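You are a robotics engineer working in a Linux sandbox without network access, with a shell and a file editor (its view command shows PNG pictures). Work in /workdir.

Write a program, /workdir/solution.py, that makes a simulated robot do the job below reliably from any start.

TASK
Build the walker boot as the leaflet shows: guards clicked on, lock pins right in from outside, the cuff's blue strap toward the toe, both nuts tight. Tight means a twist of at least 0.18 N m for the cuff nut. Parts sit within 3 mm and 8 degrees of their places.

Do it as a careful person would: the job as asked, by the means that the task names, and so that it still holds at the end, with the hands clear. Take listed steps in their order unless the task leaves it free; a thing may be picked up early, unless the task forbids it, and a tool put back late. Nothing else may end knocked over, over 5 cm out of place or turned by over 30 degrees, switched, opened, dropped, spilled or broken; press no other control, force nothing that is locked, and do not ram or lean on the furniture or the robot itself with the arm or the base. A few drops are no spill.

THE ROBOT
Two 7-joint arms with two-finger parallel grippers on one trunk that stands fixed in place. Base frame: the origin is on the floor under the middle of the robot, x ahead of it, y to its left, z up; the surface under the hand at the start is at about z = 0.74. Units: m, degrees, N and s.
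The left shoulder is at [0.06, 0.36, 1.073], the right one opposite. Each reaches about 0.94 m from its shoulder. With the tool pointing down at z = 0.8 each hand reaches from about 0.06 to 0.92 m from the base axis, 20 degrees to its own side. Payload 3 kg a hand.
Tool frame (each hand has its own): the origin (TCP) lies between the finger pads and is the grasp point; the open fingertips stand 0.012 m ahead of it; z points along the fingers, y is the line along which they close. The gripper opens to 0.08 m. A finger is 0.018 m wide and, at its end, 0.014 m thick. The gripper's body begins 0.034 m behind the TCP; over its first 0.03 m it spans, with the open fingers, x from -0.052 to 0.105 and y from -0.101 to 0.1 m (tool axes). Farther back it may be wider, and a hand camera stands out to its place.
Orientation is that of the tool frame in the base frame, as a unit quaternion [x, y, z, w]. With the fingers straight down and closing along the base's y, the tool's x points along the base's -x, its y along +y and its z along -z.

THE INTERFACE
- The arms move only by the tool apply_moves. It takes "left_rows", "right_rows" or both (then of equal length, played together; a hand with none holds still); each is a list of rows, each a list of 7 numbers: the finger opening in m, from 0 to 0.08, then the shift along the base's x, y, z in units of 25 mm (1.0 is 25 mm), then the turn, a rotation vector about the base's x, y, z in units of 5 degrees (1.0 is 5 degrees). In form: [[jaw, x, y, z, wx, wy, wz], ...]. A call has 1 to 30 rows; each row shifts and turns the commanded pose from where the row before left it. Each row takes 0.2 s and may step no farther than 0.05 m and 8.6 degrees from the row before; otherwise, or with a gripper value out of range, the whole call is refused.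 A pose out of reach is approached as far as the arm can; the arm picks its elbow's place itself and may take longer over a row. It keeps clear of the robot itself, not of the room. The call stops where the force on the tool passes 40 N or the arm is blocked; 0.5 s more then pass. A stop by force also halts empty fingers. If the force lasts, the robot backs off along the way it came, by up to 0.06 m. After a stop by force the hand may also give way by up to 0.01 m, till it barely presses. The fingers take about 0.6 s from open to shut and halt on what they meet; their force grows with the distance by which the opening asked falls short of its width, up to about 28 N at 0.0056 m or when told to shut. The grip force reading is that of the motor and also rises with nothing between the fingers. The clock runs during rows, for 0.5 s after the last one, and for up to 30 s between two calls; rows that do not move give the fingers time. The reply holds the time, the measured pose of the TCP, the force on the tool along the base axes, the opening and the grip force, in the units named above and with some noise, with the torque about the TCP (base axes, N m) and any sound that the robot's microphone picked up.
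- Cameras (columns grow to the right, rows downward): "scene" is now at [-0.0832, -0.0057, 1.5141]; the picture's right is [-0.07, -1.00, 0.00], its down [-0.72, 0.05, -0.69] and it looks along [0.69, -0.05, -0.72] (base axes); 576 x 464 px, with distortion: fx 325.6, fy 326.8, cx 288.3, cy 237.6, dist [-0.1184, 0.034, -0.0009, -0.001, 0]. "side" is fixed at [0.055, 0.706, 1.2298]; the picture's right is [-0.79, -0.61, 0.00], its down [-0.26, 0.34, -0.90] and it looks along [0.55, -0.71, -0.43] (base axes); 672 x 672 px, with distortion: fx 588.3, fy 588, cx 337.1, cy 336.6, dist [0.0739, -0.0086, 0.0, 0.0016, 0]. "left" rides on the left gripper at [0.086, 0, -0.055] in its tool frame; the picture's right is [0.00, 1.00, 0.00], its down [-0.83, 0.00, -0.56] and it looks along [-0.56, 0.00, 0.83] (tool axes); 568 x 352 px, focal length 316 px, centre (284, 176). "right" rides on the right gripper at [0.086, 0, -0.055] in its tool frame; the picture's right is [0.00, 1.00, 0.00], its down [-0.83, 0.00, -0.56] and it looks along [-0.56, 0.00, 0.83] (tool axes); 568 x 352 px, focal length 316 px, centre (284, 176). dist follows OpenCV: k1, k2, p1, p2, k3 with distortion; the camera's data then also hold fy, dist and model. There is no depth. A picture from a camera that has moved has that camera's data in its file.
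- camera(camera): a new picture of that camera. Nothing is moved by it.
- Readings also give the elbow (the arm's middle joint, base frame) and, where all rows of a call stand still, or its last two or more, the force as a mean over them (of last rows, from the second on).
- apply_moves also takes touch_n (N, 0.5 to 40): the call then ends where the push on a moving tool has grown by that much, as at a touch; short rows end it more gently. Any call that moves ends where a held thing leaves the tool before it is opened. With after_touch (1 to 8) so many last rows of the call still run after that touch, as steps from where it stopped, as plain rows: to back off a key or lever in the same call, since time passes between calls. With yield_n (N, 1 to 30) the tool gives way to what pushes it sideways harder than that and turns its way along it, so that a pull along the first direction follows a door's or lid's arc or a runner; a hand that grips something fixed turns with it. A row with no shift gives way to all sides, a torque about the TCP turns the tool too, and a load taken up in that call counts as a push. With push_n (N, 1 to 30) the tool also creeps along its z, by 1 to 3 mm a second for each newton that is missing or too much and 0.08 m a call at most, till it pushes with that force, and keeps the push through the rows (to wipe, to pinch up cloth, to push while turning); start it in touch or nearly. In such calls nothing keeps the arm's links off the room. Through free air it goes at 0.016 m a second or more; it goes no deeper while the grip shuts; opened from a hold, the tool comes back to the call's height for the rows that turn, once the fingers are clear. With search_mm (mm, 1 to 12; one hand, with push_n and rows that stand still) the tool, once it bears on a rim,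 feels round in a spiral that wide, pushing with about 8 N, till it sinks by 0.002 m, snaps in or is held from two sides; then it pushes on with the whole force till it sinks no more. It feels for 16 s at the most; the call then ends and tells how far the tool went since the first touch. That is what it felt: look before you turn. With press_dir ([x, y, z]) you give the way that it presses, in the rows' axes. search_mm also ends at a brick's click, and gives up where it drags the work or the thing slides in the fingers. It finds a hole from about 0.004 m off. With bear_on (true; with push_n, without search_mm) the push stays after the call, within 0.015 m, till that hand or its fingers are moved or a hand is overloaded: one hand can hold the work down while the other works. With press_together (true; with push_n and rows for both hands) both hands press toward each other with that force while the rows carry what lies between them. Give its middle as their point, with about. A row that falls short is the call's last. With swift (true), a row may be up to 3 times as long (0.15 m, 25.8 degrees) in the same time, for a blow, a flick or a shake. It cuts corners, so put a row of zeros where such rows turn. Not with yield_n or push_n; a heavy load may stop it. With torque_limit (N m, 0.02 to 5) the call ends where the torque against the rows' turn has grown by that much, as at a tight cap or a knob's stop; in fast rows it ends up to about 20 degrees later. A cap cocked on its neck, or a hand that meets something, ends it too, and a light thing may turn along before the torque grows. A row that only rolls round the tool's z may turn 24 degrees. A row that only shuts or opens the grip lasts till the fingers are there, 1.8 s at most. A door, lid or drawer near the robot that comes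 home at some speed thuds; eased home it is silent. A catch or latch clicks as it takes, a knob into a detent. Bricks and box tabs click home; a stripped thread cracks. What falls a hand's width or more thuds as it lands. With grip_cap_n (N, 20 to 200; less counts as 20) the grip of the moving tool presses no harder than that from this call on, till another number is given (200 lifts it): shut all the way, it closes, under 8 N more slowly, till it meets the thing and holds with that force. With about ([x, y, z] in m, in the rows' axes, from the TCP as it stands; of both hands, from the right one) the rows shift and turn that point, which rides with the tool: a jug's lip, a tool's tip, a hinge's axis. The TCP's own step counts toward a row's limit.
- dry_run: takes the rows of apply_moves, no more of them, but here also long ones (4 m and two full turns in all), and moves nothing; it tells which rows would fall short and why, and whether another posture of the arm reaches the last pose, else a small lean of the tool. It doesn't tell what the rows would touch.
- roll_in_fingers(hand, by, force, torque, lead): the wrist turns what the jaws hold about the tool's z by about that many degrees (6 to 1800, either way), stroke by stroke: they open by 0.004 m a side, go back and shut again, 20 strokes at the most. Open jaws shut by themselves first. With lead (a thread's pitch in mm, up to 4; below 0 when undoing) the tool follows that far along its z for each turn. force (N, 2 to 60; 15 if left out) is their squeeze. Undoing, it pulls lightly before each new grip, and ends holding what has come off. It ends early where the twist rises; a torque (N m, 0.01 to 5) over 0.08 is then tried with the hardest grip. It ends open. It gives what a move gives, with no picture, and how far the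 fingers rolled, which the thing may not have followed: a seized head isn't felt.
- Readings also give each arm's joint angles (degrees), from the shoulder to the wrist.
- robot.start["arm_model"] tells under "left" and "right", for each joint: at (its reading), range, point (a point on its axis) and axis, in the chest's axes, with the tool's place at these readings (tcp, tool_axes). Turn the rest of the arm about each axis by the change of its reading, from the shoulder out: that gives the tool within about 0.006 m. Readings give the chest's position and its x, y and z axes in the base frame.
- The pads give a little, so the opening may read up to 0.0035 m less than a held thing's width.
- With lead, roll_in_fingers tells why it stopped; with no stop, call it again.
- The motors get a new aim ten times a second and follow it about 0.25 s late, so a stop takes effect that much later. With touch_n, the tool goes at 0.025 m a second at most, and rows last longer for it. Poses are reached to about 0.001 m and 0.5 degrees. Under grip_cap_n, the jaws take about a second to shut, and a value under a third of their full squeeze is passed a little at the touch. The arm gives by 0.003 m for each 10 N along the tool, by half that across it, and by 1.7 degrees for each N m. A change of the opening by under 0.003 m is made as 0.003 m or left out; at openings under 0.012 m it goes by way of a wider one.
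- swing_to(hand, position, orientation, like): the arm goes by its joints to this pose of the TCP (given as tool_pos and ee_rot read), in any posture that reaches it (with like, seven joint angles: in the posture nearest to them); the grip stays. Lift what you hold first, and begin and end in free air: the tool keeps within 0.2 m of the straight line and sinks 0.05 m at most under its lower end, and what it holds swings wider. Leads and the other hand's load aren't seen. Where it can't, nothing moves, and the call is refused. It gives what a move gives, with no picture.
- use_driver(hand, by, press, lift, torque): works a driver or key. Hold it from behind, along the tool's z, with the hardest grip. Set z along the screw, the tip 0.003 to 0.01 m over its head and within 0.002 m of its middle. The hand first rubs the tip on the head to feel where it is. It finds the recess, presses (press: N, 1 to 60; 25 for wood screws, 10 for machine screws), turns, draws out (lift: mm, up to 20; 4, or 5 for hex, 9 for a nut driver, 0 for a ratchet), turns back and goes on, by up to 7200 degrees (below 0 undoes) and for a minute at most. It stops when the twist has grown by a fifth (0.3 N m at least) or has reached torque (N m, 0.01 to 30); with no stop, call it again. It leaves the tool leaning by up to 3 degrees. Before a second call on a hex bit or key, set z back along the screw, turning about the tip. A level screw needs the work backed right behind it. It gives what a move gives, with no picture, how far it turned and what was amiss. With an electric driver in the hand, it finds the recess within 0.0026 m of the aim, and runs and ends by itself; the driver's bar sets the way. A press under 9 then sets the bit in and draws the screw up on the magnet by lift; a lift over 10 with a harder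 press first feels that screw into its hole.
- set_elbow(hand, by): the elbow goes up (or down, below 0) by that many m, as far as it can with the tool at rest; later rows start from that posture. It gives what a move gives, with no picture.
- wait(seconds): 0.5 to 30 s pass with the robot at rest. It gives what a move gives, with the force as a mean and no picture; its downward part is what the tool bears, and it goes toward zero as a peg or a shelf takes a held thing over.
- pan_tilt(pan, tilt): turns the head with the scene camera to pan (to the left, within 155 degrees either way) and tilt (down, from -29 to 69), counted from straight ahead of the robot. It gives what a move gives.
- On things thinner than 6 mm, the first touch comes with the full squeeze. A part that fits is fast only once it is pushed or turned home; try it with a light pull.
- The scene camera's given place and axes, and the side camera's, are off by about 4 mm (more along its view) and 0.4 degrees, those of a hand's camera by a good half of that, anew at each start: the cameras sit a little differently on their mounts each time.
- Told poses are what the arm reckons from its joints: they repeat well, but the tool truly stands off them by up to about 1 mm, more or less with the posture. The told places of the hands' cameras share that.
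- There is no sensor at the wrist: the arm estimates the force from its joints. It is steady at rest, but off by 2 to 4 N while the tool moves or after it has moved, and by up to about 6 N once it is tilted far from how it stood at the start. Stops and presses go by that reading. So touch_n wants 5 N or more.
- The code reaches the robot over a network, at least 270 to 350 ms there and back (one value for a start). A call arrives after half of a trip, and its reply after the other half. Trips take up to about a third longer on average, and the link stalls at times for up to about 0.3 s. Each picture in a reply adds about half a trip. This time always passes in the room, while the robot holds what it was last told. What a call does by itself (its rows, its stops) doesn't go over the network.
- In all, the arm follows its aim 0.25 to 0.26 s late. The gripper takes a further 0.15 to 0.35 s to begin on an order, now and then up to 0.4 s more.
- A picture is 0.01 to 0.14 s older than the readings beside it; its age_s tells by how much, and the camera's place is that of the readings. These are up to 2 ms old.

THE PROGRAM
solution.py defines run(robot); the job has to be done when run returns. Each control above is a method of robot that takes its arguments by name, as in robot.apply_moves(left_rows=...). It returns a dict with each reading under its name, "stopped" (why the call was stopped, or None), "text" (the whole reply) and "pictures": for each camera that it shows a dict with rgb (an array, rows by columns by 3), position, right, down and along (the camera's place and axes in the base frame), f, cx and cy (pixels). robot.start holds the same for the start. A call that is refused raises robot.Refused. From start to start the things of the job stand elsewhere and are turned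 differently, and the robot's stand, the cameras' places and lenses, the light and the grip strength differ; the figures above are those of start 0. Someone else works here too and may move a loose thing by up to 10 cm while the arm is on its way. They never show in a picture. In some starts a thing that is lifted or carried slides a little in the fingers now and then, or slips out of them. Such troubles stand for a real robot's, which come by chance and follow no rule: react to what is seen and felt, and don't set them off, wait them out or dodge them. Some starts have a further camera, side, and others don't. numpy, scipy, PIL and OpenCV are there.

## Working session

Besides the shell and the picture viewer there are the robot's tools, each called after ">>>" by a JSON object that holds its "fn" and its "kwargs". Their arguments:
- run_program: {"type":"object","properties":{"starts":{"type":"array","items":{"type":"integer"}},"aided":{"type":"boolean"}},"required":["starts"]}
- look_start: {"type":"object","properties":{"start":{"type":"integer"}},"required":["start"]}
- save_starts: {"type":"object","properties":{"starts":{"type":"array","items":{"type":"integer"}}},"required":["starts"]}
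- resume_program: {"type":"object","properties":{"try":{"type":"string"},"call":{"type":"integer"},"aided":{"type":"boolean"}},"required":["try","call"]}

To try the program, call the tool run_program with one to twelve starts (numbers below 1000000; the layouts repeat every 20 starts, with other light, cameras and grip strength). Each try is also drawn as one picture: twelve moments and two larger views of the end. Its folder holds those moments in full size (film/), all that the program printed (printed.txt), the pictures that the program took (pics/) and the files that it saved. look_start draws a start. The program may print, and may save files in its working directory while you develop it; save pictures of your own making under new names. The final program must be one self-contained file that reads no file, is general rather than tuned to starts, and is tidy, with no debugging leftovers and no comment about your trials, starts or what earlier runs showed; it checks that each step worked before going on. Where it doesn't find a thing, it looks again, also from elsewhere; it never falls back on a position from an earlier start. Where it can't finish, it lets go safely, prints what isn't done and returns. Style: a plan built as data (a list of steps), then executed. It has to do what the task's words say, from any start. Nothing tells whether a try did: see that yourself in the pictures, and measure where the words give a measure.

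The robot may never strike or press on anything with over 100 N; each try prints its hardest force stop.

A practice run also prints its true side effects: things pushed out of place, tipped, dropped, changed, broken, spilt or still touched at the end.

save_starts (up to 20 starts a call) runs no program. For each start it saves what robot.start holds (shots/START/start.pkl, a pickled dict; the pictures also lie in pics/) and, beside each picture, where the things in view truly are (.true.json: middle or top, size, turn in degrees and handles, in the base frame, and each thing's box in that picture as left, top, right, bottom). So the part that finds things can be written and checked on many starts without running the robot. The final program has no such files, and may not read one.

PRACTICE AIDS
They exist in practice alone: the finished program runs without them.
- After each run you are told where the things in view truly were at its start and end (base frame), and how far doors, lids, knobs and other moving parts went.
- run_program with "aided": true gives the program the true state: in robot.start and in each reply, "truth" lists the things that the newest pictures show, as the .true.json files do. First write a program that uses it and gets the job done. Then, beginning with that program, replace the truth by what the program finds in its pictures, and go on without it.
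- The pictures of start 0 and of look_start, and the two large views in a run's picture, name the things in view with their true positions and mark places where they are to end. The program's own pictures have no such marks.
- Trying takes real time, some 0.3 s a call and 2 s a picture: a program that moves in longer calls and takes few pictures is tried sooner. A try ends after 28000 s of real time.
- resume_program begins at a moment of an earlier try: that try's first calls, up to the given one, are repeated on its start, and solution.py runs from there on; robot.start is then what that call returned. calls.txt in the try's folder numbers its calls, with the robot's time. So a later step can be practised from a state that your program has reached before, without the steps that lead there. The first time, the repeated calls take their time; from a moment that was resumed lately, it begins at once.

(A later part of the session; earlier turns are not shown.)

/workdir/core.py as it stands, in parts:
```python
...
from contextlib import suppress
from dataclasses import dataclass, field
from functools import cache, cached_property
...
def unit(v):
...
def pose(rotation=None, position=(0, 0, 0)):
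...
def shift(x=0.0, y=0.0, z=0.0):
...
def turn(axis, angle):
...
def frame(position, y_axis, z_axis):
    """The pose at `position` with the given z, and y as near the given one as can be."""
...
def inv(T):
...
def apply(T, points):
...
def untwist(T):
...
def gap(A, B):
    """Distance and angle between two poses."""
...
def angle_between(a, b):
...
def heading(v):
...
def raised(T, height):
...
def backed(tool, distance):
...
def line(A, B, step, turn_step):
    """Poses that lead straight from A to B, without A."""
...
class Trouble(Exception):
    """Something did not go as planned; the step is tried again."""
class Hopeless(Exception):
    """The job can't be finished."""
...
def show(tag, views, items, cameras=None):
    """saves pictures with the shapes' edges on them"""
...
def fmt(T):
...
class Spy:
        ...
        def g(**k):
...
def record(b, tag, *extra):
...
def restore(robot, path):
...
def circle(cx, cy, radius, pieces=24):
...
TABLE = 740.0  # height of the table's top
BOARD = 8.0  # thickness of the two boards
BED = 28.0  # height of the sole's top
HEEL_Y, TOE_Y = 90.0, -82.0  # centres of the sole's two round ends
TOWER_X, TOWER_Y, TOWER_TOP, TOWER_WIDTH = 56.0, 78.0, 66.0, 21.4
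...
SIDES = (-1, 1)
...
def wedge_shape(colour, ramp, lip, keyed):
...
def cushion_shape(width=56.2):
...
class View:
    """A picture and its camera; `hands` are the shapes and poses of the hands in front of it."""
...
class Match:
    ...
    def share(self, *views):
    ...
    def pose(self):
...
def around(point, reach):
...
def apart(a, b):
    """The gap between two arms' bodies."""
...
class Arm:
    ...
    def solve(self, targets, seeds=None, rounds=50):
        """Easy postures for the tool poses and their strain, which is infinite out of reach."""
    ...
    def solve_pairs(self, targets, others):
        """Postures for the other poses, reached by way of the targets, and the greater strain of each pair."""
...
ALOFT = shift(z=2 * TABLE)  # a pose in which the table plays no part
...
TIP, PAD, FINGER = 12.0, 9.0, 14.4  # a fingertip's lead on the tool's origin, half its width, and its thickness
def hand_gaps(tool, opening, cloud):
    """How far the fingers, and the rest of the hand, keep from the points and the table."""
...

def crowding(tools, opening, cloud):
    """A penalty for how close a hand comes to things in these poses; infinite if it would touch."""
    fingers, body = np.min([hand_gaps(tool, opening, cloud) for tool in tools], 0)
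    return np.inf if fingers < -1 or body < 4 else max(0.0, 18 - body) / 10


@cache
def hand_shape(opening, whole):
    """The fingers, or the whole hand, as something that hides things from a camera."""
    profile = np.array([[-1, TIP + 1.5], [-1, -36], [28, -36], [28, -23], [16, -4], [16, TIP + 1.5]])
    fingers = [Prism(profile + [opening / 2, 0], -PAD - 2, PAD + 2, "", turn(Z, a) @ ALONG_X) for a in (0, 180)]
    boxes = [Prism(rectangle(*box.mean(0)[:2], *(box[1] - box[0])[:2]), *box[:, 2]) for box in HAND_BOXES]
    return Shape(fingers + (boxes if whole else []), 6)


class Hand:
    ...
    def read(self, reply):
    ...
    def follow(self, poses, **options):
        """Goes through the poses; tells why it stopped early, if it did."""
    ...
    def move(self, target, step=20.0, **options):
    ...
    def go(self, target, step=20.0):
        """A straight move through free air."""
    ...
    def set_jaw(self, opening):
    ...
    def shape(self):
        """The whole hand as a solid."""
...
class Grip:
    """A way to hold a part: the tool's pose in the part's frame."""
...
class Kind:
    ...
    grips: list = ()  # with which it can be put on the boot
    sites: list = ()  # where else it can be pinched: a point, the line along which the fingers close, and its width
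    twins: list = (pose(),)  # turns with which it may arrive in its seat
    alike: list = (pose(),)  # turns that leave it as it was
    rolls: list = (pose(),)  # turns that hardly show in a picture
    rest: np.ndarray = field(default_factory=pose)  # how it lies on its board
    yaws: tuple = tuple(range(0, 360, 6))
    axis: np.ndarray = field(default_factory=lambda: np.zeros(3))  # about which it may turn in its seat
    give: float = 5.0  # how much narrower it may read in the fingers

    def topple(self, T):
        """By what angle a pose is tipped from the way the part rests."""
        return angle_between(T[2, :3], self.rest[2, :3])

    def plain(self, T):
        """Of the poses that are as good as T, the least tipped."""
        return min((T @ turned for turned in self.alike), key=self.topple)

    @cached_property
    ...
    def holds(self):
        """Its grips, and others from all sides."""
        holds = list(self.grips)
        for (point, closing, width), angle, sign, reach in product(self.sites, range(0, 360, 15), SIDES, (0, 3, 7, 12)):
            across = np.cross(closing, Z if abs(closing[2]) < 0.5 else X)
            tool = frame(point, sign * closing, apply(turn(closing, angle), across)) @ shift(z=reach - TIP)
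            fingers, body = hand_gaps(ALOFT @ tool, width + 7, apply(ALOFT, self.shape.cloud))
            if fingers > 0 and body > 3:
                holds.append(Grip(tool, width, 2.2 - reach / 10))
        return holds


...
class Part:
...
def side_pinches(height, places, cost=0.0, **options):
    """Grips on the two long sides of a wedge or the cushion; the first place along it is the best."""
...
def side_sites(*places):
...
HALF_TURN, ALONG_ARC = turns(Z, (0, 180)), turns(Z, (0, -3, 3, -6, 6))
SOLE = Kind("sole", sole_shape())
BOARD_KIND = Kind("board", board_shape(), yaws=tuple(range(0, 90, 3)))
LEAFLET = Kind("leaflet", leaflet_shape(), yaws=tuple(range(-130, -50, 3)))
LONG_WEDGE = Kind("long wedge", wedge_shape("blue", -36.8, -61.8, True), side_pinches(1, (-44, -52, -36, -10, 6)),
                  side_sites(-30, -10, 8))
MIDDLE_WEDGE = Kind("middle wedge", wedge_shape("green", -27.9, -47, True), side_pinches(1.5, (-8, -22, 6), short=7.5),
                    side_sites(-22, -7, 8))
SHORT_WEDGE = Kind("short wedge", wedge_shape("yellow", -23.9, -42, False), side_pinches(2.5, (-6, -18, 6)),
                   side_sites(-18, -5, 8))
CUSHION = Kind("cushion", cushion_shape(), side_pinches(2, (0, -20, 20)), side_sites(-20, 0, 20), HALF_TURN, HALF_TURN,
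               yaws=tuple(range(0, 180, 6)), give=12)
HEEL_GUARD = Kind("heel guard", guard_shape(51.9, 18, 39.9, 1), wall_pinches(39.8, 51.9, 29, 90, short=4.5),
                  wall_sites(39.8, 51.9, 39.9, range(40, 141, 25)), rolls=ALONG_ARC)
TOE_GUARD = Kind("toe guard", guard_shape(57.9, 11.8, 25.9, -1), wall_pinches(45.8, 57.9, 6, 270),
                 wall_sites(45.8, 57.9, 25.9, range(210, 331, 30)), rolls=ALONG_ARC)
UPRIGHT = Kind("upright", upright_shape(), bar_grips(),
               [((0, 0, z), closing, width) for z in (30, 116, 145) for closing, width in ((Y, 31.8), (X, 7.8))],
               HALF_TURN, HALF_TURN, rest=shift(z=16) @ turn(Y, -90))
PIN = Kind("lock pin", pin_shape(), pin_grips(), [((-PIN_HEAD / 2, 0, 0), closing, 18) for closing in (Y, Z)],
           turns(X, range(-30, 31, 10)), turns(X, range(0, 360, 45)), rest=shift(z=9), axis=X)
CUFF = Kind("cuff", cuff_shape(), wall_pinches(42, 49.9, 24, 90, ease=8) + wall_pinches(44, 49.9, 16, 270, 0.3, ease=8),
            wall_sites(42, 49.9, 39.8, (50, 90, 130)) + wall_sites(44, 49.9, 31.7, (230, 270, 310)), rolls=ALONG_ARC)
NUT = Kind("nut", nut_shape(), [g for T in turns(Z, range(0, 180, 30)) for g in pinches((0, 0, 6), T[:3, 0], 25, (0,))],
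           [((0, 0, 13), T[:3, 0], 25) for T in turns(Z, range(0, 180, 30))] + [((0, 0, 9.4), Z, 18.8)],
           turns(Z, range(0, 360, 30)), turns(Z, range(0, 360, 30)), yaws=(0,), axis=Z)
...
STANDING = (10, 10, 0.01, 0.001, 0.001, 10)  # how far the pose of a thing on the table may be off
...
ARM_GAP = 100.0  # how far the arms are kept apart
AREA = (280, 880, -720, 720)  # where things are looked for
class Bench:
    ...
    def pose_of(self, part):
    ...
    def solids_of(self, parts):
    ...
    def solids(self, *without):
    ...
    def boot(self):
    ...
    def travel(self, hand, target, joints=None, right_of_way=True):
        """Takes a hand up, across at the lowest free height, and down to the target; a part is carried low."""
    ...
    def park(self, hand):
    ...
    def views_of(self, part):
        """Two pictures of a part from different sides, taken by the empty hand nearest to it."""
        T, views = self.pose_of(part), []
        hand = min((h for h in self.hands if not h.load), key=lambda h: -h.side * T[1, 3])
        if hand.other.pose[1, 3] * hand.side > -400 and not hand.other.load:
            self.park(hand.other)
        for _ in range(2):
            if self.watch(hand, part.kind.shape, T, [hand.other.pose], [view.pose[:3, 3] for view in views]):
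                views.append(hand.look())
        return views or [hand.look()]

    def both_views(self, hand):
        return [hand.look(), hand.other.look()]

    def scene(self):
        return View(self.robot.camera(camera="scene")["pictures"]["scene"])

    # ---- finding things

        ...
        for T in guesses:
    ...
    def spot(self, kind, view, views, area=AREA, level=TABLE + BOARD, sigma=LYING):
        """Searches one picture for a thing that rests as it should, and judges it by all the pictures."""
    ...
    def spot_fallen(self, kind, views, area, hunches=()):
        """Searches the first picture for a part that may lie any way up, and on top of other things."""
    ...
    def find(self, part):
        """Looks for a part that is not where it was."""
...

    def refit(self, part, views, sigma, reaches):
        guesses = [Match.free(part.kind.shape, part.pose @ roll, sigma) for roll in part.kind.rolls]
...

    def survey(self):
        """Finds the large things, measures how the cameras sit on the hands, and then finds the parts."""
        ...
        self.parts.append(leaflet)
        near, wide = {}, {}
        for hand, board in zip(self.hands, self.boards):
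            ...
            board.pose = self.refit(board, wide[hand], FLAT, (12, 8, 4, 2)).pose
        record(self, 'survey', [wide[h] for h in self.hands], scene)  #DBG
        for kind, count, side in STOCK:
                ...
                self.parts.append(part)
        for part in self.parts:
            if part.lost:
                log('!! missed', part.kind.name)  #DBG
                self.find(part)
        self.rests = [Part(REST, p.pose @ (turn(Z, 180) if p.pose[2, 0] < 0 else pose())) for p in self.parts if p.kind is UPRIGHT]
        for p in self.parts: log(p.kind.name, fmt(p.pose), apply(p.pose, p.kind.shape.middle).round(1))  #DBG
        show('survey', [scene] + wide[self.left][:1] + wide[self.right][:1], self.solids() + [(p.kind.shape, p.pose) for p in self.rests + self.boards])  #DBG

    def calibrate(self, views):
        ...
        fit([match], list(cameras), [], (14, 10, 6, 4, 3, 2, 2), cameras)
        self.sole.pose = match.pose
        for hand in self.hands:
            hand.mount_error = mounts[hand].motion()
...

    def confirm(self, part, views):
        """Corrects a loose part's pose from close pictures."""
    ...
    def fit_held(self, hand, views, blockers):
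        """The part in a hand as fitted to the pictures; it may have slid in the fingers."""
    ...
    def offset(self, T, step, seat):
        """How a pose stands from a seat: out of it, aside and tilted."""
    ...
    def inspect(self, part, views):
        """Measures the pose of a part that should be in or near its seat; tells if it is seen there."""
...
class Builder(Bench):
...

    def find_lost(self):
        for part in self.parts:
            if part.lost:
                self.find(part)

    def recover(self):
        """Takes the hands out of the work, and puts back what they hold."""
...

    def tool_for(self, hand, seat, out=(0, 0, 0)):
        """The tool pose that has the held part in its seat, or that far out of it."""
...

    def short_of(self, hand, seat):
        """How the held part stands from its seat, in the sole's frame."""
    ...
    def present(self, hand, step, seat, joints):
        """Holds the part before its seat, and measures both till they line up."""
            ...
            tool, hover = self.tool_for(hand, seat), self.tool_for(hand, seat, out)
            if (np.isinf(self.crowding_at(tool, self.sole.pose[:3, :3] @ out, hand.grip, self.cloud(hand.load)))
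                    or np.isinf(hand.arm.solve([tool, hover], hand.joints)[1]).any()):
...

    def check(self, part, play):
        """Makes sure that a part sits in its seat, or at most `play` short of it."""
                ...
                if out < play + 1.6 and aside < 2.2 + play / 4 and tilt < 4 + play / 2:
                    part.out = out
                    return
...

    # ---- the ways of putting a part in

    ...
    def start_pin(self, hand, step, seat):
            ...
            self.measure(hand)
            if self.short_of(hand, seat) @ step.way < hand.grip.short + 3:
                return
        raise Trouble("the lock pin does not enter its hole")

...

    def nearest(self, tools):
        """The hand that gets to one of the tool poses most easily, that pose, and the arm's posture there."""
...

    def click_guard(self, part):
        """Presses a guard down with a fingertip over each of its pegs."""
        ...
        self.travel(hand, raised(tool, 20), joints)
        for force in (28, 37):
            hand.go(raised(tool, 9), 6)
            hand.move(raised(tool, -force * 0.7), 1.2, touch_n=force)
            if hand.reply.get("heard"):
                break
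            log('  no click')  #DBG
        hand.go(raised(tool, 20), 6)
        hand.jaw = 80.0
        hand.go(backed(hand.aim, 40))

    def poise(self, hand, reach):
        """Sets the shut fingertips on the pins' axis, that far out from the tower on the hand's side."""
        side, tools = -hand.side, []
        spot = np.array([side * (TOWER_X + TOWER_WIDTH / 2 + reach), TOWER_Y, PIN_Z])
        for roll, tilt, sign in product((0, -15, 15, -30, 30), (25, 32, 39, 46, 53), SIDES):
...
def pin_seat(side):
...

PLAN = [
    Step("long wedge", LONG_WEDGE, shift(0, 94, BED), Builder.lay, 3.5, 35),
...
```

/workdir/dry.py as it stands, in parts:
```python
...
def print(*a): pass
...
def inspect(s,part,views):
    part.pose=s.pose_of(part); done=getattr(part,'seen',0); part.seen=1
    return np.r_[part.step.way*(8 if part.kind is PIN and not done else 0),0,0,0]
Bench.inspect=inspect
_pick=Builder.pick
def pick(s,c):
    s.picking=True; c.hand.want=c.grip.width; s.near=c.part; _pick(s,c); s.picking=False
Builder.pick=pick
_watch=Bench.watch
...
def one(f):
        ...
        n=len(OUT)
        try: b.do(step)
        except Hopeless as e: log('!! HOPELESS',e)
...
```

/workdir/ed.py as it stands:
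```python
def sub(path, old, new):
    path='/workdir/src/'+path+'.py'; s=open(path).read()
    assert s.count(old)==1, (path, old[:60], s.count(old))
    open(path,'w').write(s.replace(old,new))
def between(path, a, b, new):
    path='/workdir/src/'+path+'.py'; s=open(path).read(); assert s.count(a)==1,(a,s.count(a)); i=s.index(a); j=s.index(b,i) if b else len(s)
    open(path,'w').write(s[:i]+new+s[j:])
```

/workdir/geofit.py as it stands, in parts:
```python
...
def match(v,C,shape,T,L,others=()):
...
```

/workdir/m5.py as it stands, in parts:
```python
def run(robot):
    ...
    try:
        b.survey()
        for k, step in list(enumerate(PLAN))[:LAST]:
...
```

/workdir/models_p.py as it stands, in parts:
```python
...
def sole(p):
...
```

```bash
cd /workdir && python3 - <<'EOF'
import sys; sys.path.insert(0,'/workdir')
from ed import *
sub('a_base','from dataclasses import dataclass, field','from dataclasses import dataclass, field, replace')
between('f_hand','def crowding(','@cache\ndef hand_shape','''def crowding(tools, opening, cloud, margin=-1.0):
    """A penalty for how close a hand comes to things in these poses; infinite if it would touch."""
    least = 18.0
    for tool in tools:
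        fingers, body = hand_gaps(tool, opening, cloud)
        if min(fingers, body - 5) < margin:
            return np.inf
        least = min(least, body)
    return (18 - least) / 10


''')
sub('g_parts','holds.append(Grip(tool, width, 2.2 - reach / 10))','holds.append(Grip(tool, width, 2.2 - reach / 10, spare=7))')
sub('g_parts','''    give: float = 5.0  # how much narrower it may read in the fingers
''','''    give: float = 5.0  # how much narrower it may read in the fingers
    flat: bool = False  # whether it can be dragged by its top
''')
between('g_parts','LONG_WEDGE = Kind','HEEL_GUARD =','''LONG_WEDGE = Kind("long wedge", wedge_shape("blue", -36.8, -61.8, True), side_pinches(1, (-44, -52, -36, -10, 6)),
                  side_sites(-30, -10, 8), flat=True)
MIDDLE_WEDGE = Kind("middle wedge", wedge_shape("green", -27.9, -47, True), side_pinches(1.5, (-8, -22, 6), short=7.5),
                    side_sites(-22, -7, 8), flat=True)
SHORT_WEDGE = Kind("short wedge", wedge_shape("yellow", -23.9, -42, False), side_pinches(2.5, (-6, -18, 6)),
                   side_sites(-18, -5, 8), flat=True)
CUSHION = Kind("cushion", cushion_shape(), side_pinches(2, (0, -20, 20)), side_sites(-20, 0, 20), HALF_TURN, HALF_TURN,
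               yaws=tuple(range(0, 180, 6)), give=12, flat=True)
''')
between('h_bench','    def scene(self):','    # ---- finding things','')
between('h_bench','    def survey(self):','        near, wide = {}, {}','''    def locate(self, kind, area):
        """Finds a large thing with the head's camera, which is turned for another look if need be."""
        for aim in (None, (0, 45), (15, 40), (-15, 40), (0, 55)):
            if aim:
                self.robot.pan_tilt(pan=aim[0], tilt=aim[1])
            view = View(self.robot.camera(camera="scene")["pictures"]["scene"])
            mark, T = self.spot(kind, view, [view], area, TABLE, STANDING)
            if mark > 0.28:
                return Part(kind, T)
        raise Trouble(f"the {kind.name} is nowhere to be seen")

    def survey(self):
        """Finds the large things, measures how the cameras sit on the hands, and then finds the parts."""
        self.parts = []
        for hand in self.hands:
            self.park(hand)
        self.sole = self.locate(SOLE, AREA)
        self.parts.append(self.sole)
        self.boards = [self.locate(BOARD_KIND, (*AREA[:2], *sorted((self.sole.pose[1, 3] + side * 130, side * 700))))
                       for side in (1, -1)]
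        self.parts.append(self.locate(LEAFLET, (550, 1150, -400, 400)))
''')
sub('h_bench',"record(self, 'survey', [wide[h] for h in self.hands], scene)","record(self, 'survey', [wide[h] for h in self.hands])")
sub('h_bench',"show('survey', [scene] + wide","show('survey', wide")
sub('h_bench','''        for part in self.parts:
            if part.lost:
                log('!! missed', part.kind.name)  #DBG
                self.find(part)
''','''        for p in self.parts: p.lost and log('!! missed', p.kind.name)  #DBG
        self.find_lost()
''')
sub('h_bench','''    def refit(self, part''','''    def find_lost(self):
        for part in self.parts:
            if part.lost:
                self.find(part)

    def refit(self, part''')
sub('h_bench','''        self.sole.pose = match.pose
        for hand in self.hands:''','''        if match.share() < 0.45:
            raise Trouble("the sole is not where it was")
        self.sole.pose = match.pose
        for hand in self.hands:''')

s=open('/workdir/src/i_build.py').read()
tail=s[s.index('    # ---- the ways of putting a part in'):]
head='''# ---------------------------------------------------------------- moving loose parts

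EASY, AWKWARD = 4.5, 9.0  # limits on the cost of a way to take and place a part
DRAG_JAW = 22.0  # the fingertips press on both sides of a wedge's key
DRAGS = sorted(product(range(-30, 171, 10), range(-120, 121, 10), range(-90, 91, 15)), key=np.linalg.norm)
MEETINGS = [shift(480, y, TABLE + z) @ turn(Y, roll) for y in (-200, 0, 200) for z in (150, 240) for roll in range(0, 360, 30)]


@dataclass(eq=False)
class Choice:
    """Who takes which part how, and as which of its twins it is to arrive."""
    cost: float
    hand: Hand
    part: Part
    grip: Grip
    pick_joints: np.ndarray
    place_joints: np.ndarray = None
    twin: np.ndarray = None


def level(T, height):
    """A pose laid flat and brought to a height."""
    return shift(*T[:2, 3], height) @ turn(Z, heading(T[:3, 0]))


def crowding_at(tool, entry, grip, cloud, margin):
    """The penalty for bringing a part in from `entry`, and for taking the hand away."""
    last = shift(*unit(entry) * grip.short) @ tool
    way = [last, *line(last, shift(*entry) @ tool, 12, 90)]
    way += [raised(way[-1], h) for h in (30, 60, 100)] + [backed(last, d) for d in (20, 45)]
    return crowding(way, grip.width + 2, cloud, margin)


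class Handler(Bench):
    """Takes parts up and puts them down, and moves those that can't be taken as they lie."""

    def takes(self, parts, grips):
        """The ways in which a hand can get at one of the parts with one of the grips, the easiest first."""
        takes = []
        for part in parts:
            cloud, own, free = self.cloud(part), apply(part.pose, part.kind.shape.cloud), []
            for grip in grips:
                tool = part.pose @ grip.pose
                if tool[2, 2] < 0 and hand_gaps(tool, 0, own)[1] > 2:
                    penalty = crowding([backed(tool, d) for d in (0, 15, 40, 100)] + [raised(tool, 40)], grip.width + grip.spare, cloud)
                    if np.isfinite(penalty):
                        free.append((grip, tool, penalty))
            for hand in self.hands if free else ():
                postures, strains = hand.arm.solve_pairs([tool for _, tool, _ in free], [backed(tool, 100) for _, tool, _ in free])
                crossing = max(0.0, -hand.side * part.pose[1, 3] - 100) / 60
                for (grip, _, penalty), joints, strain in zip(free, postures, strains):
                    if np.isfinite(strain):
                        squeeze = max(0.0, ARM_GAP - apart(hand.arm.body(joints), hand.other.parked_body)) / 5
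                        takes.append(Choice(grip.cost + penalty + strain + crossing + squeeze, hand, part, grip, joints))
        return sorted(takes, key=lambda take: take.cost)

    def choose(self, takes, goal, entry, limit, twins):
        """The easiest of the takes with which its part can be brought to the goal, which it enters from `entry`."""
        choices = []
        for hand in self.hands:
            ways = [(take, twin) for take in takes if take.hand is hand and take.cost < limit for twin in twins]
            if ways:
                tools = [goal @ twin @ take.grip.pose for take, twin in ways]
                postures, strains = hand.arm.solve_pairs(tools, [raised(shift(*entry) @ tool, 30) for tool in tools])
                choices += [replace(take, cost=take.cost + strain, place_joints=joints, twin=twin)
                            for (take, twin), joints, strain in zip(ways, postures, strains)]
        best, cloud = None, cache(self.cloud)
        for choice in sorted(choices, key=lambda c: c.cost):
            if choice.cost < limit:
                choice.cost += crowding_at(goal @ choice.twin @ choice.grip.pose, entry, choice.grip, cloud(choice.part), 0.3)
            if choice.cost < limit:
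                best, limit = choice, choice.cost
        if best: log(f"  choose {best.part.kind.name}: {best.hand.name} grip {(best.part.kind.grips if best.grip in best.part.kind.grips else best.part.kind.holds).index(best.grip)} twin {untwist(best.twin)[3:]} cost {best.cost:.2f} q {best.pick_joints.round()} {best.place_joints.round()}")  #DBG
        return best

    def fetch(self, kind, goal, entry):
        """Takes up a loose part so that it can be brought to the goal; if none lies right for that, one is moved first."""
        parts = [p for p in self.parts if p.kind is kind and p.step is None]
        for _ in range(5):
            self.find_lost()
            takes = self.takes(parts, kind.grips)
            for limit in (EASY, AWKWARD):
                choice = self.choose(takes, goal, entry, limit, kind.twins)
                if choice:
                    self.pick(choice)
                    return choice
                if self.relay(takes if limit == EASY else self.takes(parts, kind.holds), goal, entry, limit):
                    break
            else:
                if not any(remedy(part) for remedy in (self.turn_over, self.drag_clear, self.make_room) for part in parts):
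                    break
        parts[0].lost = True
        raise Trouble(f"no hand can take the {kind.name} as it lies")

    def pick(self, choice):
        hand, part, grip = choice.hand, choice.part, choice.grip
        hand.jaw = 80.0
        self.travel(hand, backed(part.pose @ grip.pose, 100) @ shift(y=25), choice.pick_joints)
        views = [hand.look()]
        self.confirm(part, views)
        hand.go(backed(part.pose @ grip.pose, 40))
        hand.set_jaw(grip.width + grip.spare)
        views.append(hand.look())
        self.confirm(part, views)
        show('pick', views[-1:], [(part.kind.shape, part.pose)])  #DBG
        if not self.grasp(hand, part, grip):
            part.lost = True
            raise Trouble(f"the {part.kind.name} was not gripped")
        hand.go(raised(hand.aim, 30), 8)

    def grasp(self, hand, part, grip):
        """Brings the open fingers around a part and shuts them; tells if they hold it."""
        target = self.pose_of(part) @ grip.pose
        hand.go(backed(target, 20))
        hand.move(target, 4, touch_n=12)
        if gap(hand.pose, target)[0] < 3:
            hand.set_jaw(0)
        if grip.width - part.kind.give < hand.width < grip.width + 3:
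            hand.load, hand.hold, hand.grip = part, inv(grip.pose), grip
        return hand.load is part

    def put_down(self, hand, places):
        """Lays the held part in the first of the places that the hand can get to, or else in the first."""
        part, cloud = hand.load, self.cloud(hand.load)
        tools = [place @ inv(hand.hold) for place in places]
        strains = hand.arm.solve_pairs(tools, [backed(tool, 85) for tool in tools])[1]
        best = next((k for k, tool in enumerate(tools)
                     if strains[k] + crowding_at(tool, 30 * Z, hand.grip, cloud, -2) < AWKWARD), 0)
        self.travel(hand, raised(tools[best], 30))
        hand.move(tools[best], 4, touch_n=12)
        hand.load, part.pose = None, places[best]
        self.let_go(hand, hand.grip.spare)

    def let_go(self, hand, spare):
        hand.set_jaw(max(hand.width, hand.grip.width) + spare)
        hand.go(backed(hand.aim, 15), 5)
        hand.go(backed(hand.aim, 30))
        hand.jaw = 80.0
        hand.go(backed(hand.aim, 40))

    def free_places(self, kind, near):
        """Poses in which a part could rest on a board or beside the boot with room around it, the most like `near` first."""
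        room = kind.shape.radius + 15
        span = np.linspace(-1, 1, 4) * max(0.0, 134 - room)
        on_boards = [apply(board.pose, (x, y, BOARD)) for board in self.boards for x in span for y in span]
        beside = [apply(self.sole.pose, (side * (80 + room), y, 0)) for side in SIDES for y in (-40, 20, 80)]
        held = [hand.load for hand in self.hands]
        things = np.vstack([apply(T, shape.cloud) for shape, T in self.solids(*held) + self.solids_of(self.rests)])
        points = [p for points, cloud in ((on_boards, things), (beside, self.cloud(*held))) for p in points
                  if np.linalg.norm(cloud[:, :2] - p[:2], axis=1).min() > room]
        rest = shift(*-apply(kind.rest, kind.shape.middle)[:2]) @ kind.rest
        places = [(np.linalg.norm(p - near[:3, 3]) + abs(a), shift(*p) @ turn(Z, heading(near[:3, 0]) + a) @ rest)
                  for p in points for a in (0, -60, 60, -120, 120, 180)]
        return [place for _, place in sorted(places, key=lambda p: p[0])[:48]]

    def set_aside(self, takes, places, limit):
        for place in islice(places, 8 if takes else 0):
            choice = self.choose(takes, place, 30 * Z, limit, [pose()])
            if choice:
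                log('  relay to', fmt(place))  #DBG
                self.pick(choice)
                self.put_down(choice.hand, [place])
                return True
        return False

    def relay(self, takes, goal, entry, limit):
        """Moves a part to a free place from where a hand can bring it to the goal; tells if it could."""
        if not takes:
            return False
        kind = takes[0].part.kind
        return self.set_aside(takes, (place for place in self.free_places(kind, goal) if self.choose(
            self.takes([Part(kind, place)], kind.grips), goal, entry, limit - 0.5, kind.twins)), limit)

    def make_room(self, part):
        """Moves a neighbour of the part away from it; tells if it could."""
        def distance(T):
            return gap(T, part.pose)[0]
        for other in sorted(self.parts, key=lambda p: distance(p.pose)):
            if other.kind.grips and other.step is None and other is not part and distance(other.pose) < 170:
                places = (place for place in self.free_places(other.kind, other.pose) if distance(place) > 180)
                if self.set_aside(self.takes([other], other.kind.grips), places, AWKWARD):
                    return True
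        return False

    def nearest(self, tools):
        """The hand that gets to one of the tool poses most easily, that pose, and the arm's posture there."""
        ways = [(strain, hand, tool, q) for hand in self.hands for tool, q, strain in zip(tools, *hand.arm.solve(tools))]
        return min(ways, key=lambda way: way[0] + gap(way[1].pose, way[2])[0] / 200)[1:]

    def drag(self, part, path):
        """Presses two fingertips on a flat part and leads it along a path of level poses; tells if there was room to."""
        cloud = self.cloud(part)
        tips = [frame(TIP * Z, side * X, -Z) for side in SIDES]
        tools = [path[0] @ tip for tip in tips if np.isfinite(crowding([T @ tip for T in path[::4] + path[-1:]], DRAG_JAW, cloud))]
        if not tools:
            return False
        hand, tool, joints = self.nearest(tools)
        hand.jaw = DRAG_JAW
        self.travel(hand, raised(tool, 30), joints)
        hand.go(raised(tool, 12), 6)
        hand.move(tool, 1.2, touch_n=20)
        hand.follow([T @ inv(path[0]) @ tool for T in path])
        show('drag', [hand.look()], [(part.kind.shape, part.pose)])  #DBG
        hand.go(raised(hand.aim, 20), 5)
        hand.go(raised(hand.aim, 40))
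        hand.set_jaw(80)
        return True

    def drag_clear(self, part):
        """Drags a flat part to where the fingers can get around it; tells if it could."""
        kind, cloud = part.kind, self.cloud(part)
        if not kind.flat or abs(part.pose[2, 2]) < 0.9:
            return False
        middle = apply(part.pose, 5 * Z)
        start = level(part.pose @ shift(z=5), middle[2] + 2.8)
        outline = apply(inv(start) @ part.pose, kind.shape.points[::3])
        walls = cKDTree(np.vstack([cloud[np.abs(cloud[:, 2] - middle[2] - 3) < 5, :2], [[0, 0]]]))
        floor = cKDTree(np.vstack([cloud[np.abs(cloud[:, 2] - middle[2] + 5) < 3, :2], [[0, 0]]]))

        def room(T):
            return walls.query(apply(T, outline)[:, :2])[0].min()

        def borne(T):
            return middle[2] < TABLE + BOARD + 2 or floor.query(T[:2, 3])[0] < 8

        least = min(4.0, room(start) - 1)
        for x, y, yaw in DRAGS:
            goal = shift(x, y) @ start @ turn(Z, yaw)
            pinch = goal @ frame((0, 0, TIP - 6), X, -Z)
            if (x or y or yaw) and room(goal) > least and np.isfinite(crowding([pinch, backed(pinch, 20)], 65, cloud, 4)):
                path = [start, *line(start, goal, 3, 3)]
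                if all(room(T) > least and borne(T) for T in path) and self.drag(part, path):
                    log('  dragged', x, y, yaw)  #DBG
                    part.pose, part.lost = goal @ inv(start) @ part.pose, True
                    return True
        return False

    def plan_handover(self, part):
        """The easiest way to take a part and pass it on: the take, the other hand's grip, the part's pose and both postures."""
        kind, cloud, best = part.kind, self.cloud(part), (2 * AWKWARD, None)
        for take in self.takes([part], kind.holds)[:80]:
            giver, taker = take.hand, take.hand.other
            body = apply(ALOFT @ take.grip.pose, hand_shape(round(take.grip.width), True).skin)
            for grip in kind.grips:
                ways = take.grip.pose[:3, 2], grip.pose[:3, 2]
                cost = take.cost + grip.cost + (180 - angle_between(*ways)) / 20
                if cost > best[0] or angle_between(*ways) < 90:
                    continue
                cost += crowding([ALOFT @ backed(grip.pose, d) for d in (0, 20, 45, 70)], grip.width + grip.spare, body, 3)
                if cost > best[0]:
                    continue
                meetings = [T @ inv(frame(grip.pose[:3, 3], (1, np.e, np.pi), giver.side * (ways[1] - ways[0])) @ turn(X, 90))
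                            for T in MEETINGS]
                giving, strains = giver.arm.solve([T @ take.grip.pose for T in meetings])
                taking, more = taker.arm.solve_pairs([T @ grip.pose for T in meetings], [T @ backed(grip.pose, 70) for T in meetings])
                for T, total, *postures in zip(meetings, cost + strains + more, giving, taking):
                    if total < best[0]:
                        total += T[2, 3] / 200 - TABLE / 200 + crowding([raised(T @ g.pose, -15) for g in (take.grip, grip)], 80, cloud)
                        best = min(best, (total, (take, grip, T, *postures)), key=lambda plan: plan[0])
        if best[1]: log(f"  handover {best[0]:.1f} {best[1][0].hand.name} angle {angle_between(best[1][0].grip.pose[:3, 2], best[1][1].pose[:3, 2]):.0f} {fmt(best[1][2])} {best[1][3].round()} {best[1][4].round()}")  #DBG
        return best[1]

    def turn_over(self, part):
        """Passes a toppled part from hand to hand, and lays it down the right way up; tells if it could."""
        plan = part.kind.topple(part.pose) > 30 and self.plan_handover(part)
        if not plan:
            return False
        take, grip, meeting, giving, taking = plan
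        giver, taker = take.hand, take.hand.other
        self.pick(take)
        self.travel(giver, meeting @ take.grip.pose, giving)
        taker.jaw = 80.0
        self.travel(taker, backed(meeting @ grip.pose, 70), taking)
        views = self.both_views(giver)
        giver.hold = inv(giver.pose) @ self.fit_held(giver, views, []).pose
        show('handover', views, self.solids_of([part]))  #DBG
        taker.set_jaw(grip.width + grip.spare)
        if not self.grasp(taker, part, grip):
            self.let_go_of_nothing(taker)
            raise Trouble(f"the {part.kind.name} was not handed over")
        giver.load = None
        self.let_go(giver, take.grip.spare)
        self.park(giver)
        self.put_down(taker, self.free_places(part.kind, level(self.sole.pose, TABLE)))
        part.lost = True
        return True
'''
build='''# ---------------------------------------------------------------- building

TRIES = 12  # for each step
HOME = (1.6, 2.2, 4.0)  # how far a part may be seen to stand out of its seat, aside and tilted
PITCH, TWIST, FIRM_TWIST = 1.0, 0.23, 0.28  # of the nuts, in mm and N m


@dataclass(eq=False)
class Step:
    """One part to put on the boot. `way` leads out of its seat; it begins to engage at `rim` and waits at `hover`."""
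    name: str
    kind: Kind
    seat: np.ndarray
    insert: object
    rim: float
    hover: float
    play: tuple = HOME  # how far off it may stand till it is secured or eased in
    secure: object = None
    way: np.ndarray = field(default_factory=lambda: Z)


class Builder(Handler):
    """Puts the parts on the boot."""

    def persist(self, name, action):
        """Tries something till it works; after any trouble it is taken up from how things then stand."""
        for attempt in range(TRIES):
            try:
                if attempt:
                    self.recover()
                return action(attempt)
            except (Trouble, self.robot.Refused) as trouble:
                print(f"{name}: {trouble}"[:120])
                log('!! TROUBLE', trouble)  #DBG
        raise Hopeless(f"the {name} kept failing")

    def recover(self):
        """Takes the hands out of the work, and puts back what they hold."""
        for hand in self.hands:
            if not hand.load and hand.jaw < 80:
                hand.set_jaw(hand.width + 6)
                hand.move(backed(hand.aim, 40), 8)
                hand.set_jaw(80)
        for hand in self.hands:
            if hand.load:
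                if hand.way_out is not None:
                    hand.move(shift(*hand.way_out) @ hand.aim, 4)
                    hand.way_out = None
                part = hand.load
                on_boot = gap(part.pose, self.sole.pose)[0] < 150 and part.pose[2, 3] > TABLE + BED - 5
                self.park(hand.other)
                self.put_down(hand, [part.pose] * (not on_boot) + self.free_places(part.kind, part.pose))
        for hand in self.hands:
            self.park(hand)

    def do(self, step, attempt):
        """Carries out a step, and checks it."""
        self.find_lost()
        part = self.in_seat(step)
        if part and attempt % 4 == 3 and step.kind not in (PIN, NUT):
            part.step, part.seat, part = None, None, None
        part = part or self.place(step)
        self.check(part, step.play)
        if step.secure or (part.off > HOME).any():
            (step.secure or Builder.ease_in)(self, part)
            self.check(part, HOME)

    def in_seat(self, step):
        """The part of this step, if it is on the boot or has fallen close to its seat."""
        for part, turned in product(self.parts, step.kind.alike):
            if (part.kind is step.kind and part.step is None
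                    and (np.abs(self.offset(part.pose, step, step.seat @ turned)) < step.play).all()):
                part.step, part.seat = step, step.seat @ turned
        return next((part for part in self.parts if part.step is step), None)

    def place(self, step):
        """Fetches a part, puts it into its seat and lets go."""
        entry = self.sole.pose[:3, :3] @ step.way * step.hover
        choice = self.fetch(step.kind, self.sole.pose @ step.seat, entry)
        hand, part, seat = choice.hand, choice.part, step.seat @ choice.twin
        try:
            self.present(hand, step, seat, choice.place_joints)
            hand.way_out = entry
            step.insert(self, hand, step, seat)
        except Trouble:
            # A part that slips out of the fingers just before its seat may well have fallen into it.
            if not part.lost or gap(part.pose, self.sole.pose @ seat)[0] > step.hover + 15:
                raise
        part.pose, part.lost = hand.pose @ hand.hold, False
        hand.load, hand.way_out, part.step, part.seat = None, None, step, seat
        self.let_go(hand, hand.grip.ease)
        return part

    def check(self, part, limits):
        """Makes sure that a part stands within these limits of its seat; one that is far from it is loose again."""
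        for look in (lambda: self.both_views(self.left), lambda: self.views_of(part)):
            seen = self.inspect(part, look())
            if seen and (part.off < limits).all():
                return
        if not (seen and (part.off < part.step.play).all()):
            part.step, part.seat, part.lost = None, None, not seen
        raise Trouble(f"the {part.kind.name} does not sit right")

'''
mid=s[s.index('    def tool_for('):s.index('    def check(self')]
mid=mid.replace("np.isinf(self.crowding_at(tool, self.sole.pose[:3, :3] @ out, hand.grip, self.cloud(hand.load)))","np.isinf(crowding_at(tool, self.sole.pose[:3, :3] @ out, hand.grip, self.cloud(hand.load), -2))")
head=head.replace("            self.let_go_of_nothing(taker)\n","")
open('/workdir/src/i_handle.py','w').write(head+'\n\n')
open('/workdir/src/j_build.py','w').write(build+mid+tail)
import os
os.remove('/workdir/src/i_build.py'); os.rename('/workdir/src/j_plan.py','/workdir/src/k_plan.py')
between('j_build','    def nearest(self, tools):','    def click_guard','''    def ease_in(self, part):
        """Leads a flat part that lies on its key to its place, and circles with it till it drops."""
        if not self.inspect(part, self.views_of(part)) or (part.off < HOME).all():
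            return
        seat = self.sole.pose @ part.seat
        height = seat[2, 3] + 11
        start, goal = level(part.pose, height), level(seat, height)
        circles = [goal @ shift(x, y) @ turn(Z, k % 3 - 1)
                   for radius in (0.7, 1.4, 2.1) for k, (x, y) in enumerate(circle(0, 0, radius, 12))]
        self.drag(part, [start, *line(start, goal, 1, 1), *circles, goal])

''')
sub('j_build','''            if self.short_of(hand, seat) @ step.way < hand.grip.short + 3:
                return
''','''            if self.short_of(hand, seat) @ step.way < short:
                return
''')
sub('j_build','''        for _ in range(2):
            hand.go(self.tool_for(hand, seat, step.way * (step.rim + 3)), 4)''','''        for short in (hand.grip.short + 3, 14.5):
            hand.go(self.tool_for(hand, seat, step.way * (step.rim + 3)), 4)''')
between('j_build','        for force in (28, 37):','    def poise','''        for force in (28, 37):
            hand.go(raised(tool, 9), 6)
            hand.move(raised(tool, -force * 0.7), 1.2, touch_n=force)
            clicked = hand.reply.get("heard")
            if clicked:
                break
            log('  no click')  #DBG
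        hand.go(raised(tool, 20), 6)
        hand.jaw = 80.0
        hand.go(backed(hand.aim, 40))
        if not clicked and part.off[0] > 0.7:
            raise Trouble(f"the {part.kind.name} does not click")

''')
s=open('/workdir/src/j_build.py').read().replace('part.out','part.off[0]'); open('/workdir/src/j_build.py','w').write(s)
between('k_plan','PLAN = [',None,'''ON_KEY, ON_PEGS, STARTED, ON_THREAD = (9, 12, 15), (5, 3, 5.5), (16, 5, 10), (8.6, 4, 7.5)
PLAN = [
    Step("long wedge", LONG_WEDGE, shift(0, 94, BED), Builder.lay, 3.5, 35, ON_KEY),
    Step("cushion", CUSHION, shift(0, -49, BED), Builder.lay, 3.5, 35, ON_KEY),
    Step("middle wedge", MIDDLE_WEDGE, shift(0, 94, BED + 11), Builder.lay, 3.5, 35, ON_KEY),
    Step("short wedge", SHORT_WEDGE, shift(0, 94, BED + 22), Builder.lay, 3.5, 30, ON_KEY),
    Step("heel guard", HEEL_GUARD, shift(0, HEEL_Y, BED), Builder.set_on_pegs, 8, 25, ON_PEGS, Builder.click_guard),
    Step("toe guard", TOE_GUARD, shift(0, TOE_Y, BED), Builder.set_on_pegs, 8, 25, ON_PEGS, Builder.click_guard),
    Step("right upright", UPRIGHT, shift(TOWER_X, TOWER_Y, BED), Builder.slide_down, 38, 52),
    Step("left upright", UPRIGHT, shift(-TOWER_X, TOWER_Y, BED), Builder.slide_down, 38, 52),
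    Step("left lock pin", PIN, pin_seat(-1), Builder.start_pin, 23, 34, STARTED, Builder.press_pin, -X),
    Step("right lock pin", PIN, pin_seat(1), Builder.start_pin, 23, 34, STARTED, Builder.press_pin, X),
    Step("cuff", CUFF, shift(0, TOWER_Y, 148), Builder.slide_down, 18, 68),
    Step("right nut", NUT, shift(TOWER_X, TOWER_Y, 193), Builder.start_nut, 13, 26, ON_THREAD, Builder.tighten),
    Step("left nut", NUT, shift(-TOWER_X, TOWER_Y, 193), Builder.start_nut, 13, 26, ON_THREAD, Builder.tighten),
]
''')
for f in ('m5.py','m6.py','dry.py'):
    s=open('/workdir/'+f).read()
    s=s.replace("b.do(step)","b.persist(step.name, lambda attempt: b.do(step, attempt))").replace("b.survey()","b.persist('survey', lambda _: b.survey())")
    s=s.replace("    return np.r_[part.step.way*(8 if part.kind is PIN and not done else 0),0,0,0]","    part.off=np.array([8 if part.kind is PIN and not done else 0,0,0]); return True")
    s=s.replace("_pick=Builder.pick","_pick=Handler.pick").replace("Builder.pick=pick","Handler.pick=pick")
    open('/workdir/'+f,'w').write(s)
EOF
ls src; sh mkcore.sh; cat > t11.py <<'EOF'
import sys,time,glob
exec(open('core.py').read())
def log(*a):
    t=' '.join(map(str,a))
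    if '-v' in sys.argv or 'search' not in t: print(t)
class R:
    class Refused(Exception): pass
for f in [a for a in sys.argv[1:] if a.endswith('pkl')]:
    b=restore(R(),f); (view,)=b._extra; part=next(p for p in b.parts if p.lost); k=part.kind
    t=time.time(); m,T=b.spot(k,view,[view],level=TABLE+4); print(f,k.name,'quick',round(m,2),T is not None and fmt(T),round(time.time()-t,1))
    t=time.time(); m,T=b.spot_fallen(k,[view],around(apply(part.pose,k.shape.middle),140)); print('  fallen',round(m,2),fmt(T),apply(T,k.shape.middle).round(),round(time.time()-t,1))
    show('x',[view],[(k.shape,T)])
EOF
export OMP_NUM_THREADS=1 OPENBLAS_NUM_THREADS=1; python3 t11.py runs/035_start41/rec/023_find.pkl runs/035_start42/rec/025_find.pkl runs/035_start42/rec/026_find.pkl runs/035_start44/rec/030_find.pkl
```

```text
a_base.py
b_shape.py
c_models.py
d_vision.py
e_arm.py
f_hand.py
g_parts.py
h_bench.py
i_handle.py
j_build.py
k_plan.py
runs/035_start41/rec/023_find.pkl short wedge quick 0.89 (586.3,-216.1,738.6) yaw -96.4 tilt 1.7 0.4
  fallen 0.76 (585.9,-216.6,749.6) yaw 82.8 tilt 174.7 [ 581. -215.  744.] 13.0
   [dbg 0 x]
runs/035_start42/rec/025_find.pkl heel guard quick 0.16 (525.4,-34.7,743.9) yaw -178.8 tilt 2.3 0.2
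  fallen 0.83 (494.3,-344.7,787.8) yaw -73.9 tilt 49.7 [ 531. -335.  774.] 11.2
   [dbg 1 x]
runs/035_start42/rec/026_find.pkl heel guard quick 0.21 (291.4,-284.0,744.6) yaw -60.9 tilt 1.7 0.3
  fallen 0.53 (621.2,-187.8,799.4) yaw 33.5 tilt 103.8 [ 654. -203.  817.] 11.2
   [dbg 2 x]
runs/035_start44/rec/030_find.pkl middle wedge quick 0.0 False 0.2
  fallen 0.31 (613.2,-112.8,809.6) yaw 98.2 tilt 77.3 [ 622. -115.  806.] 12.0
   [dbg 3 x]
```

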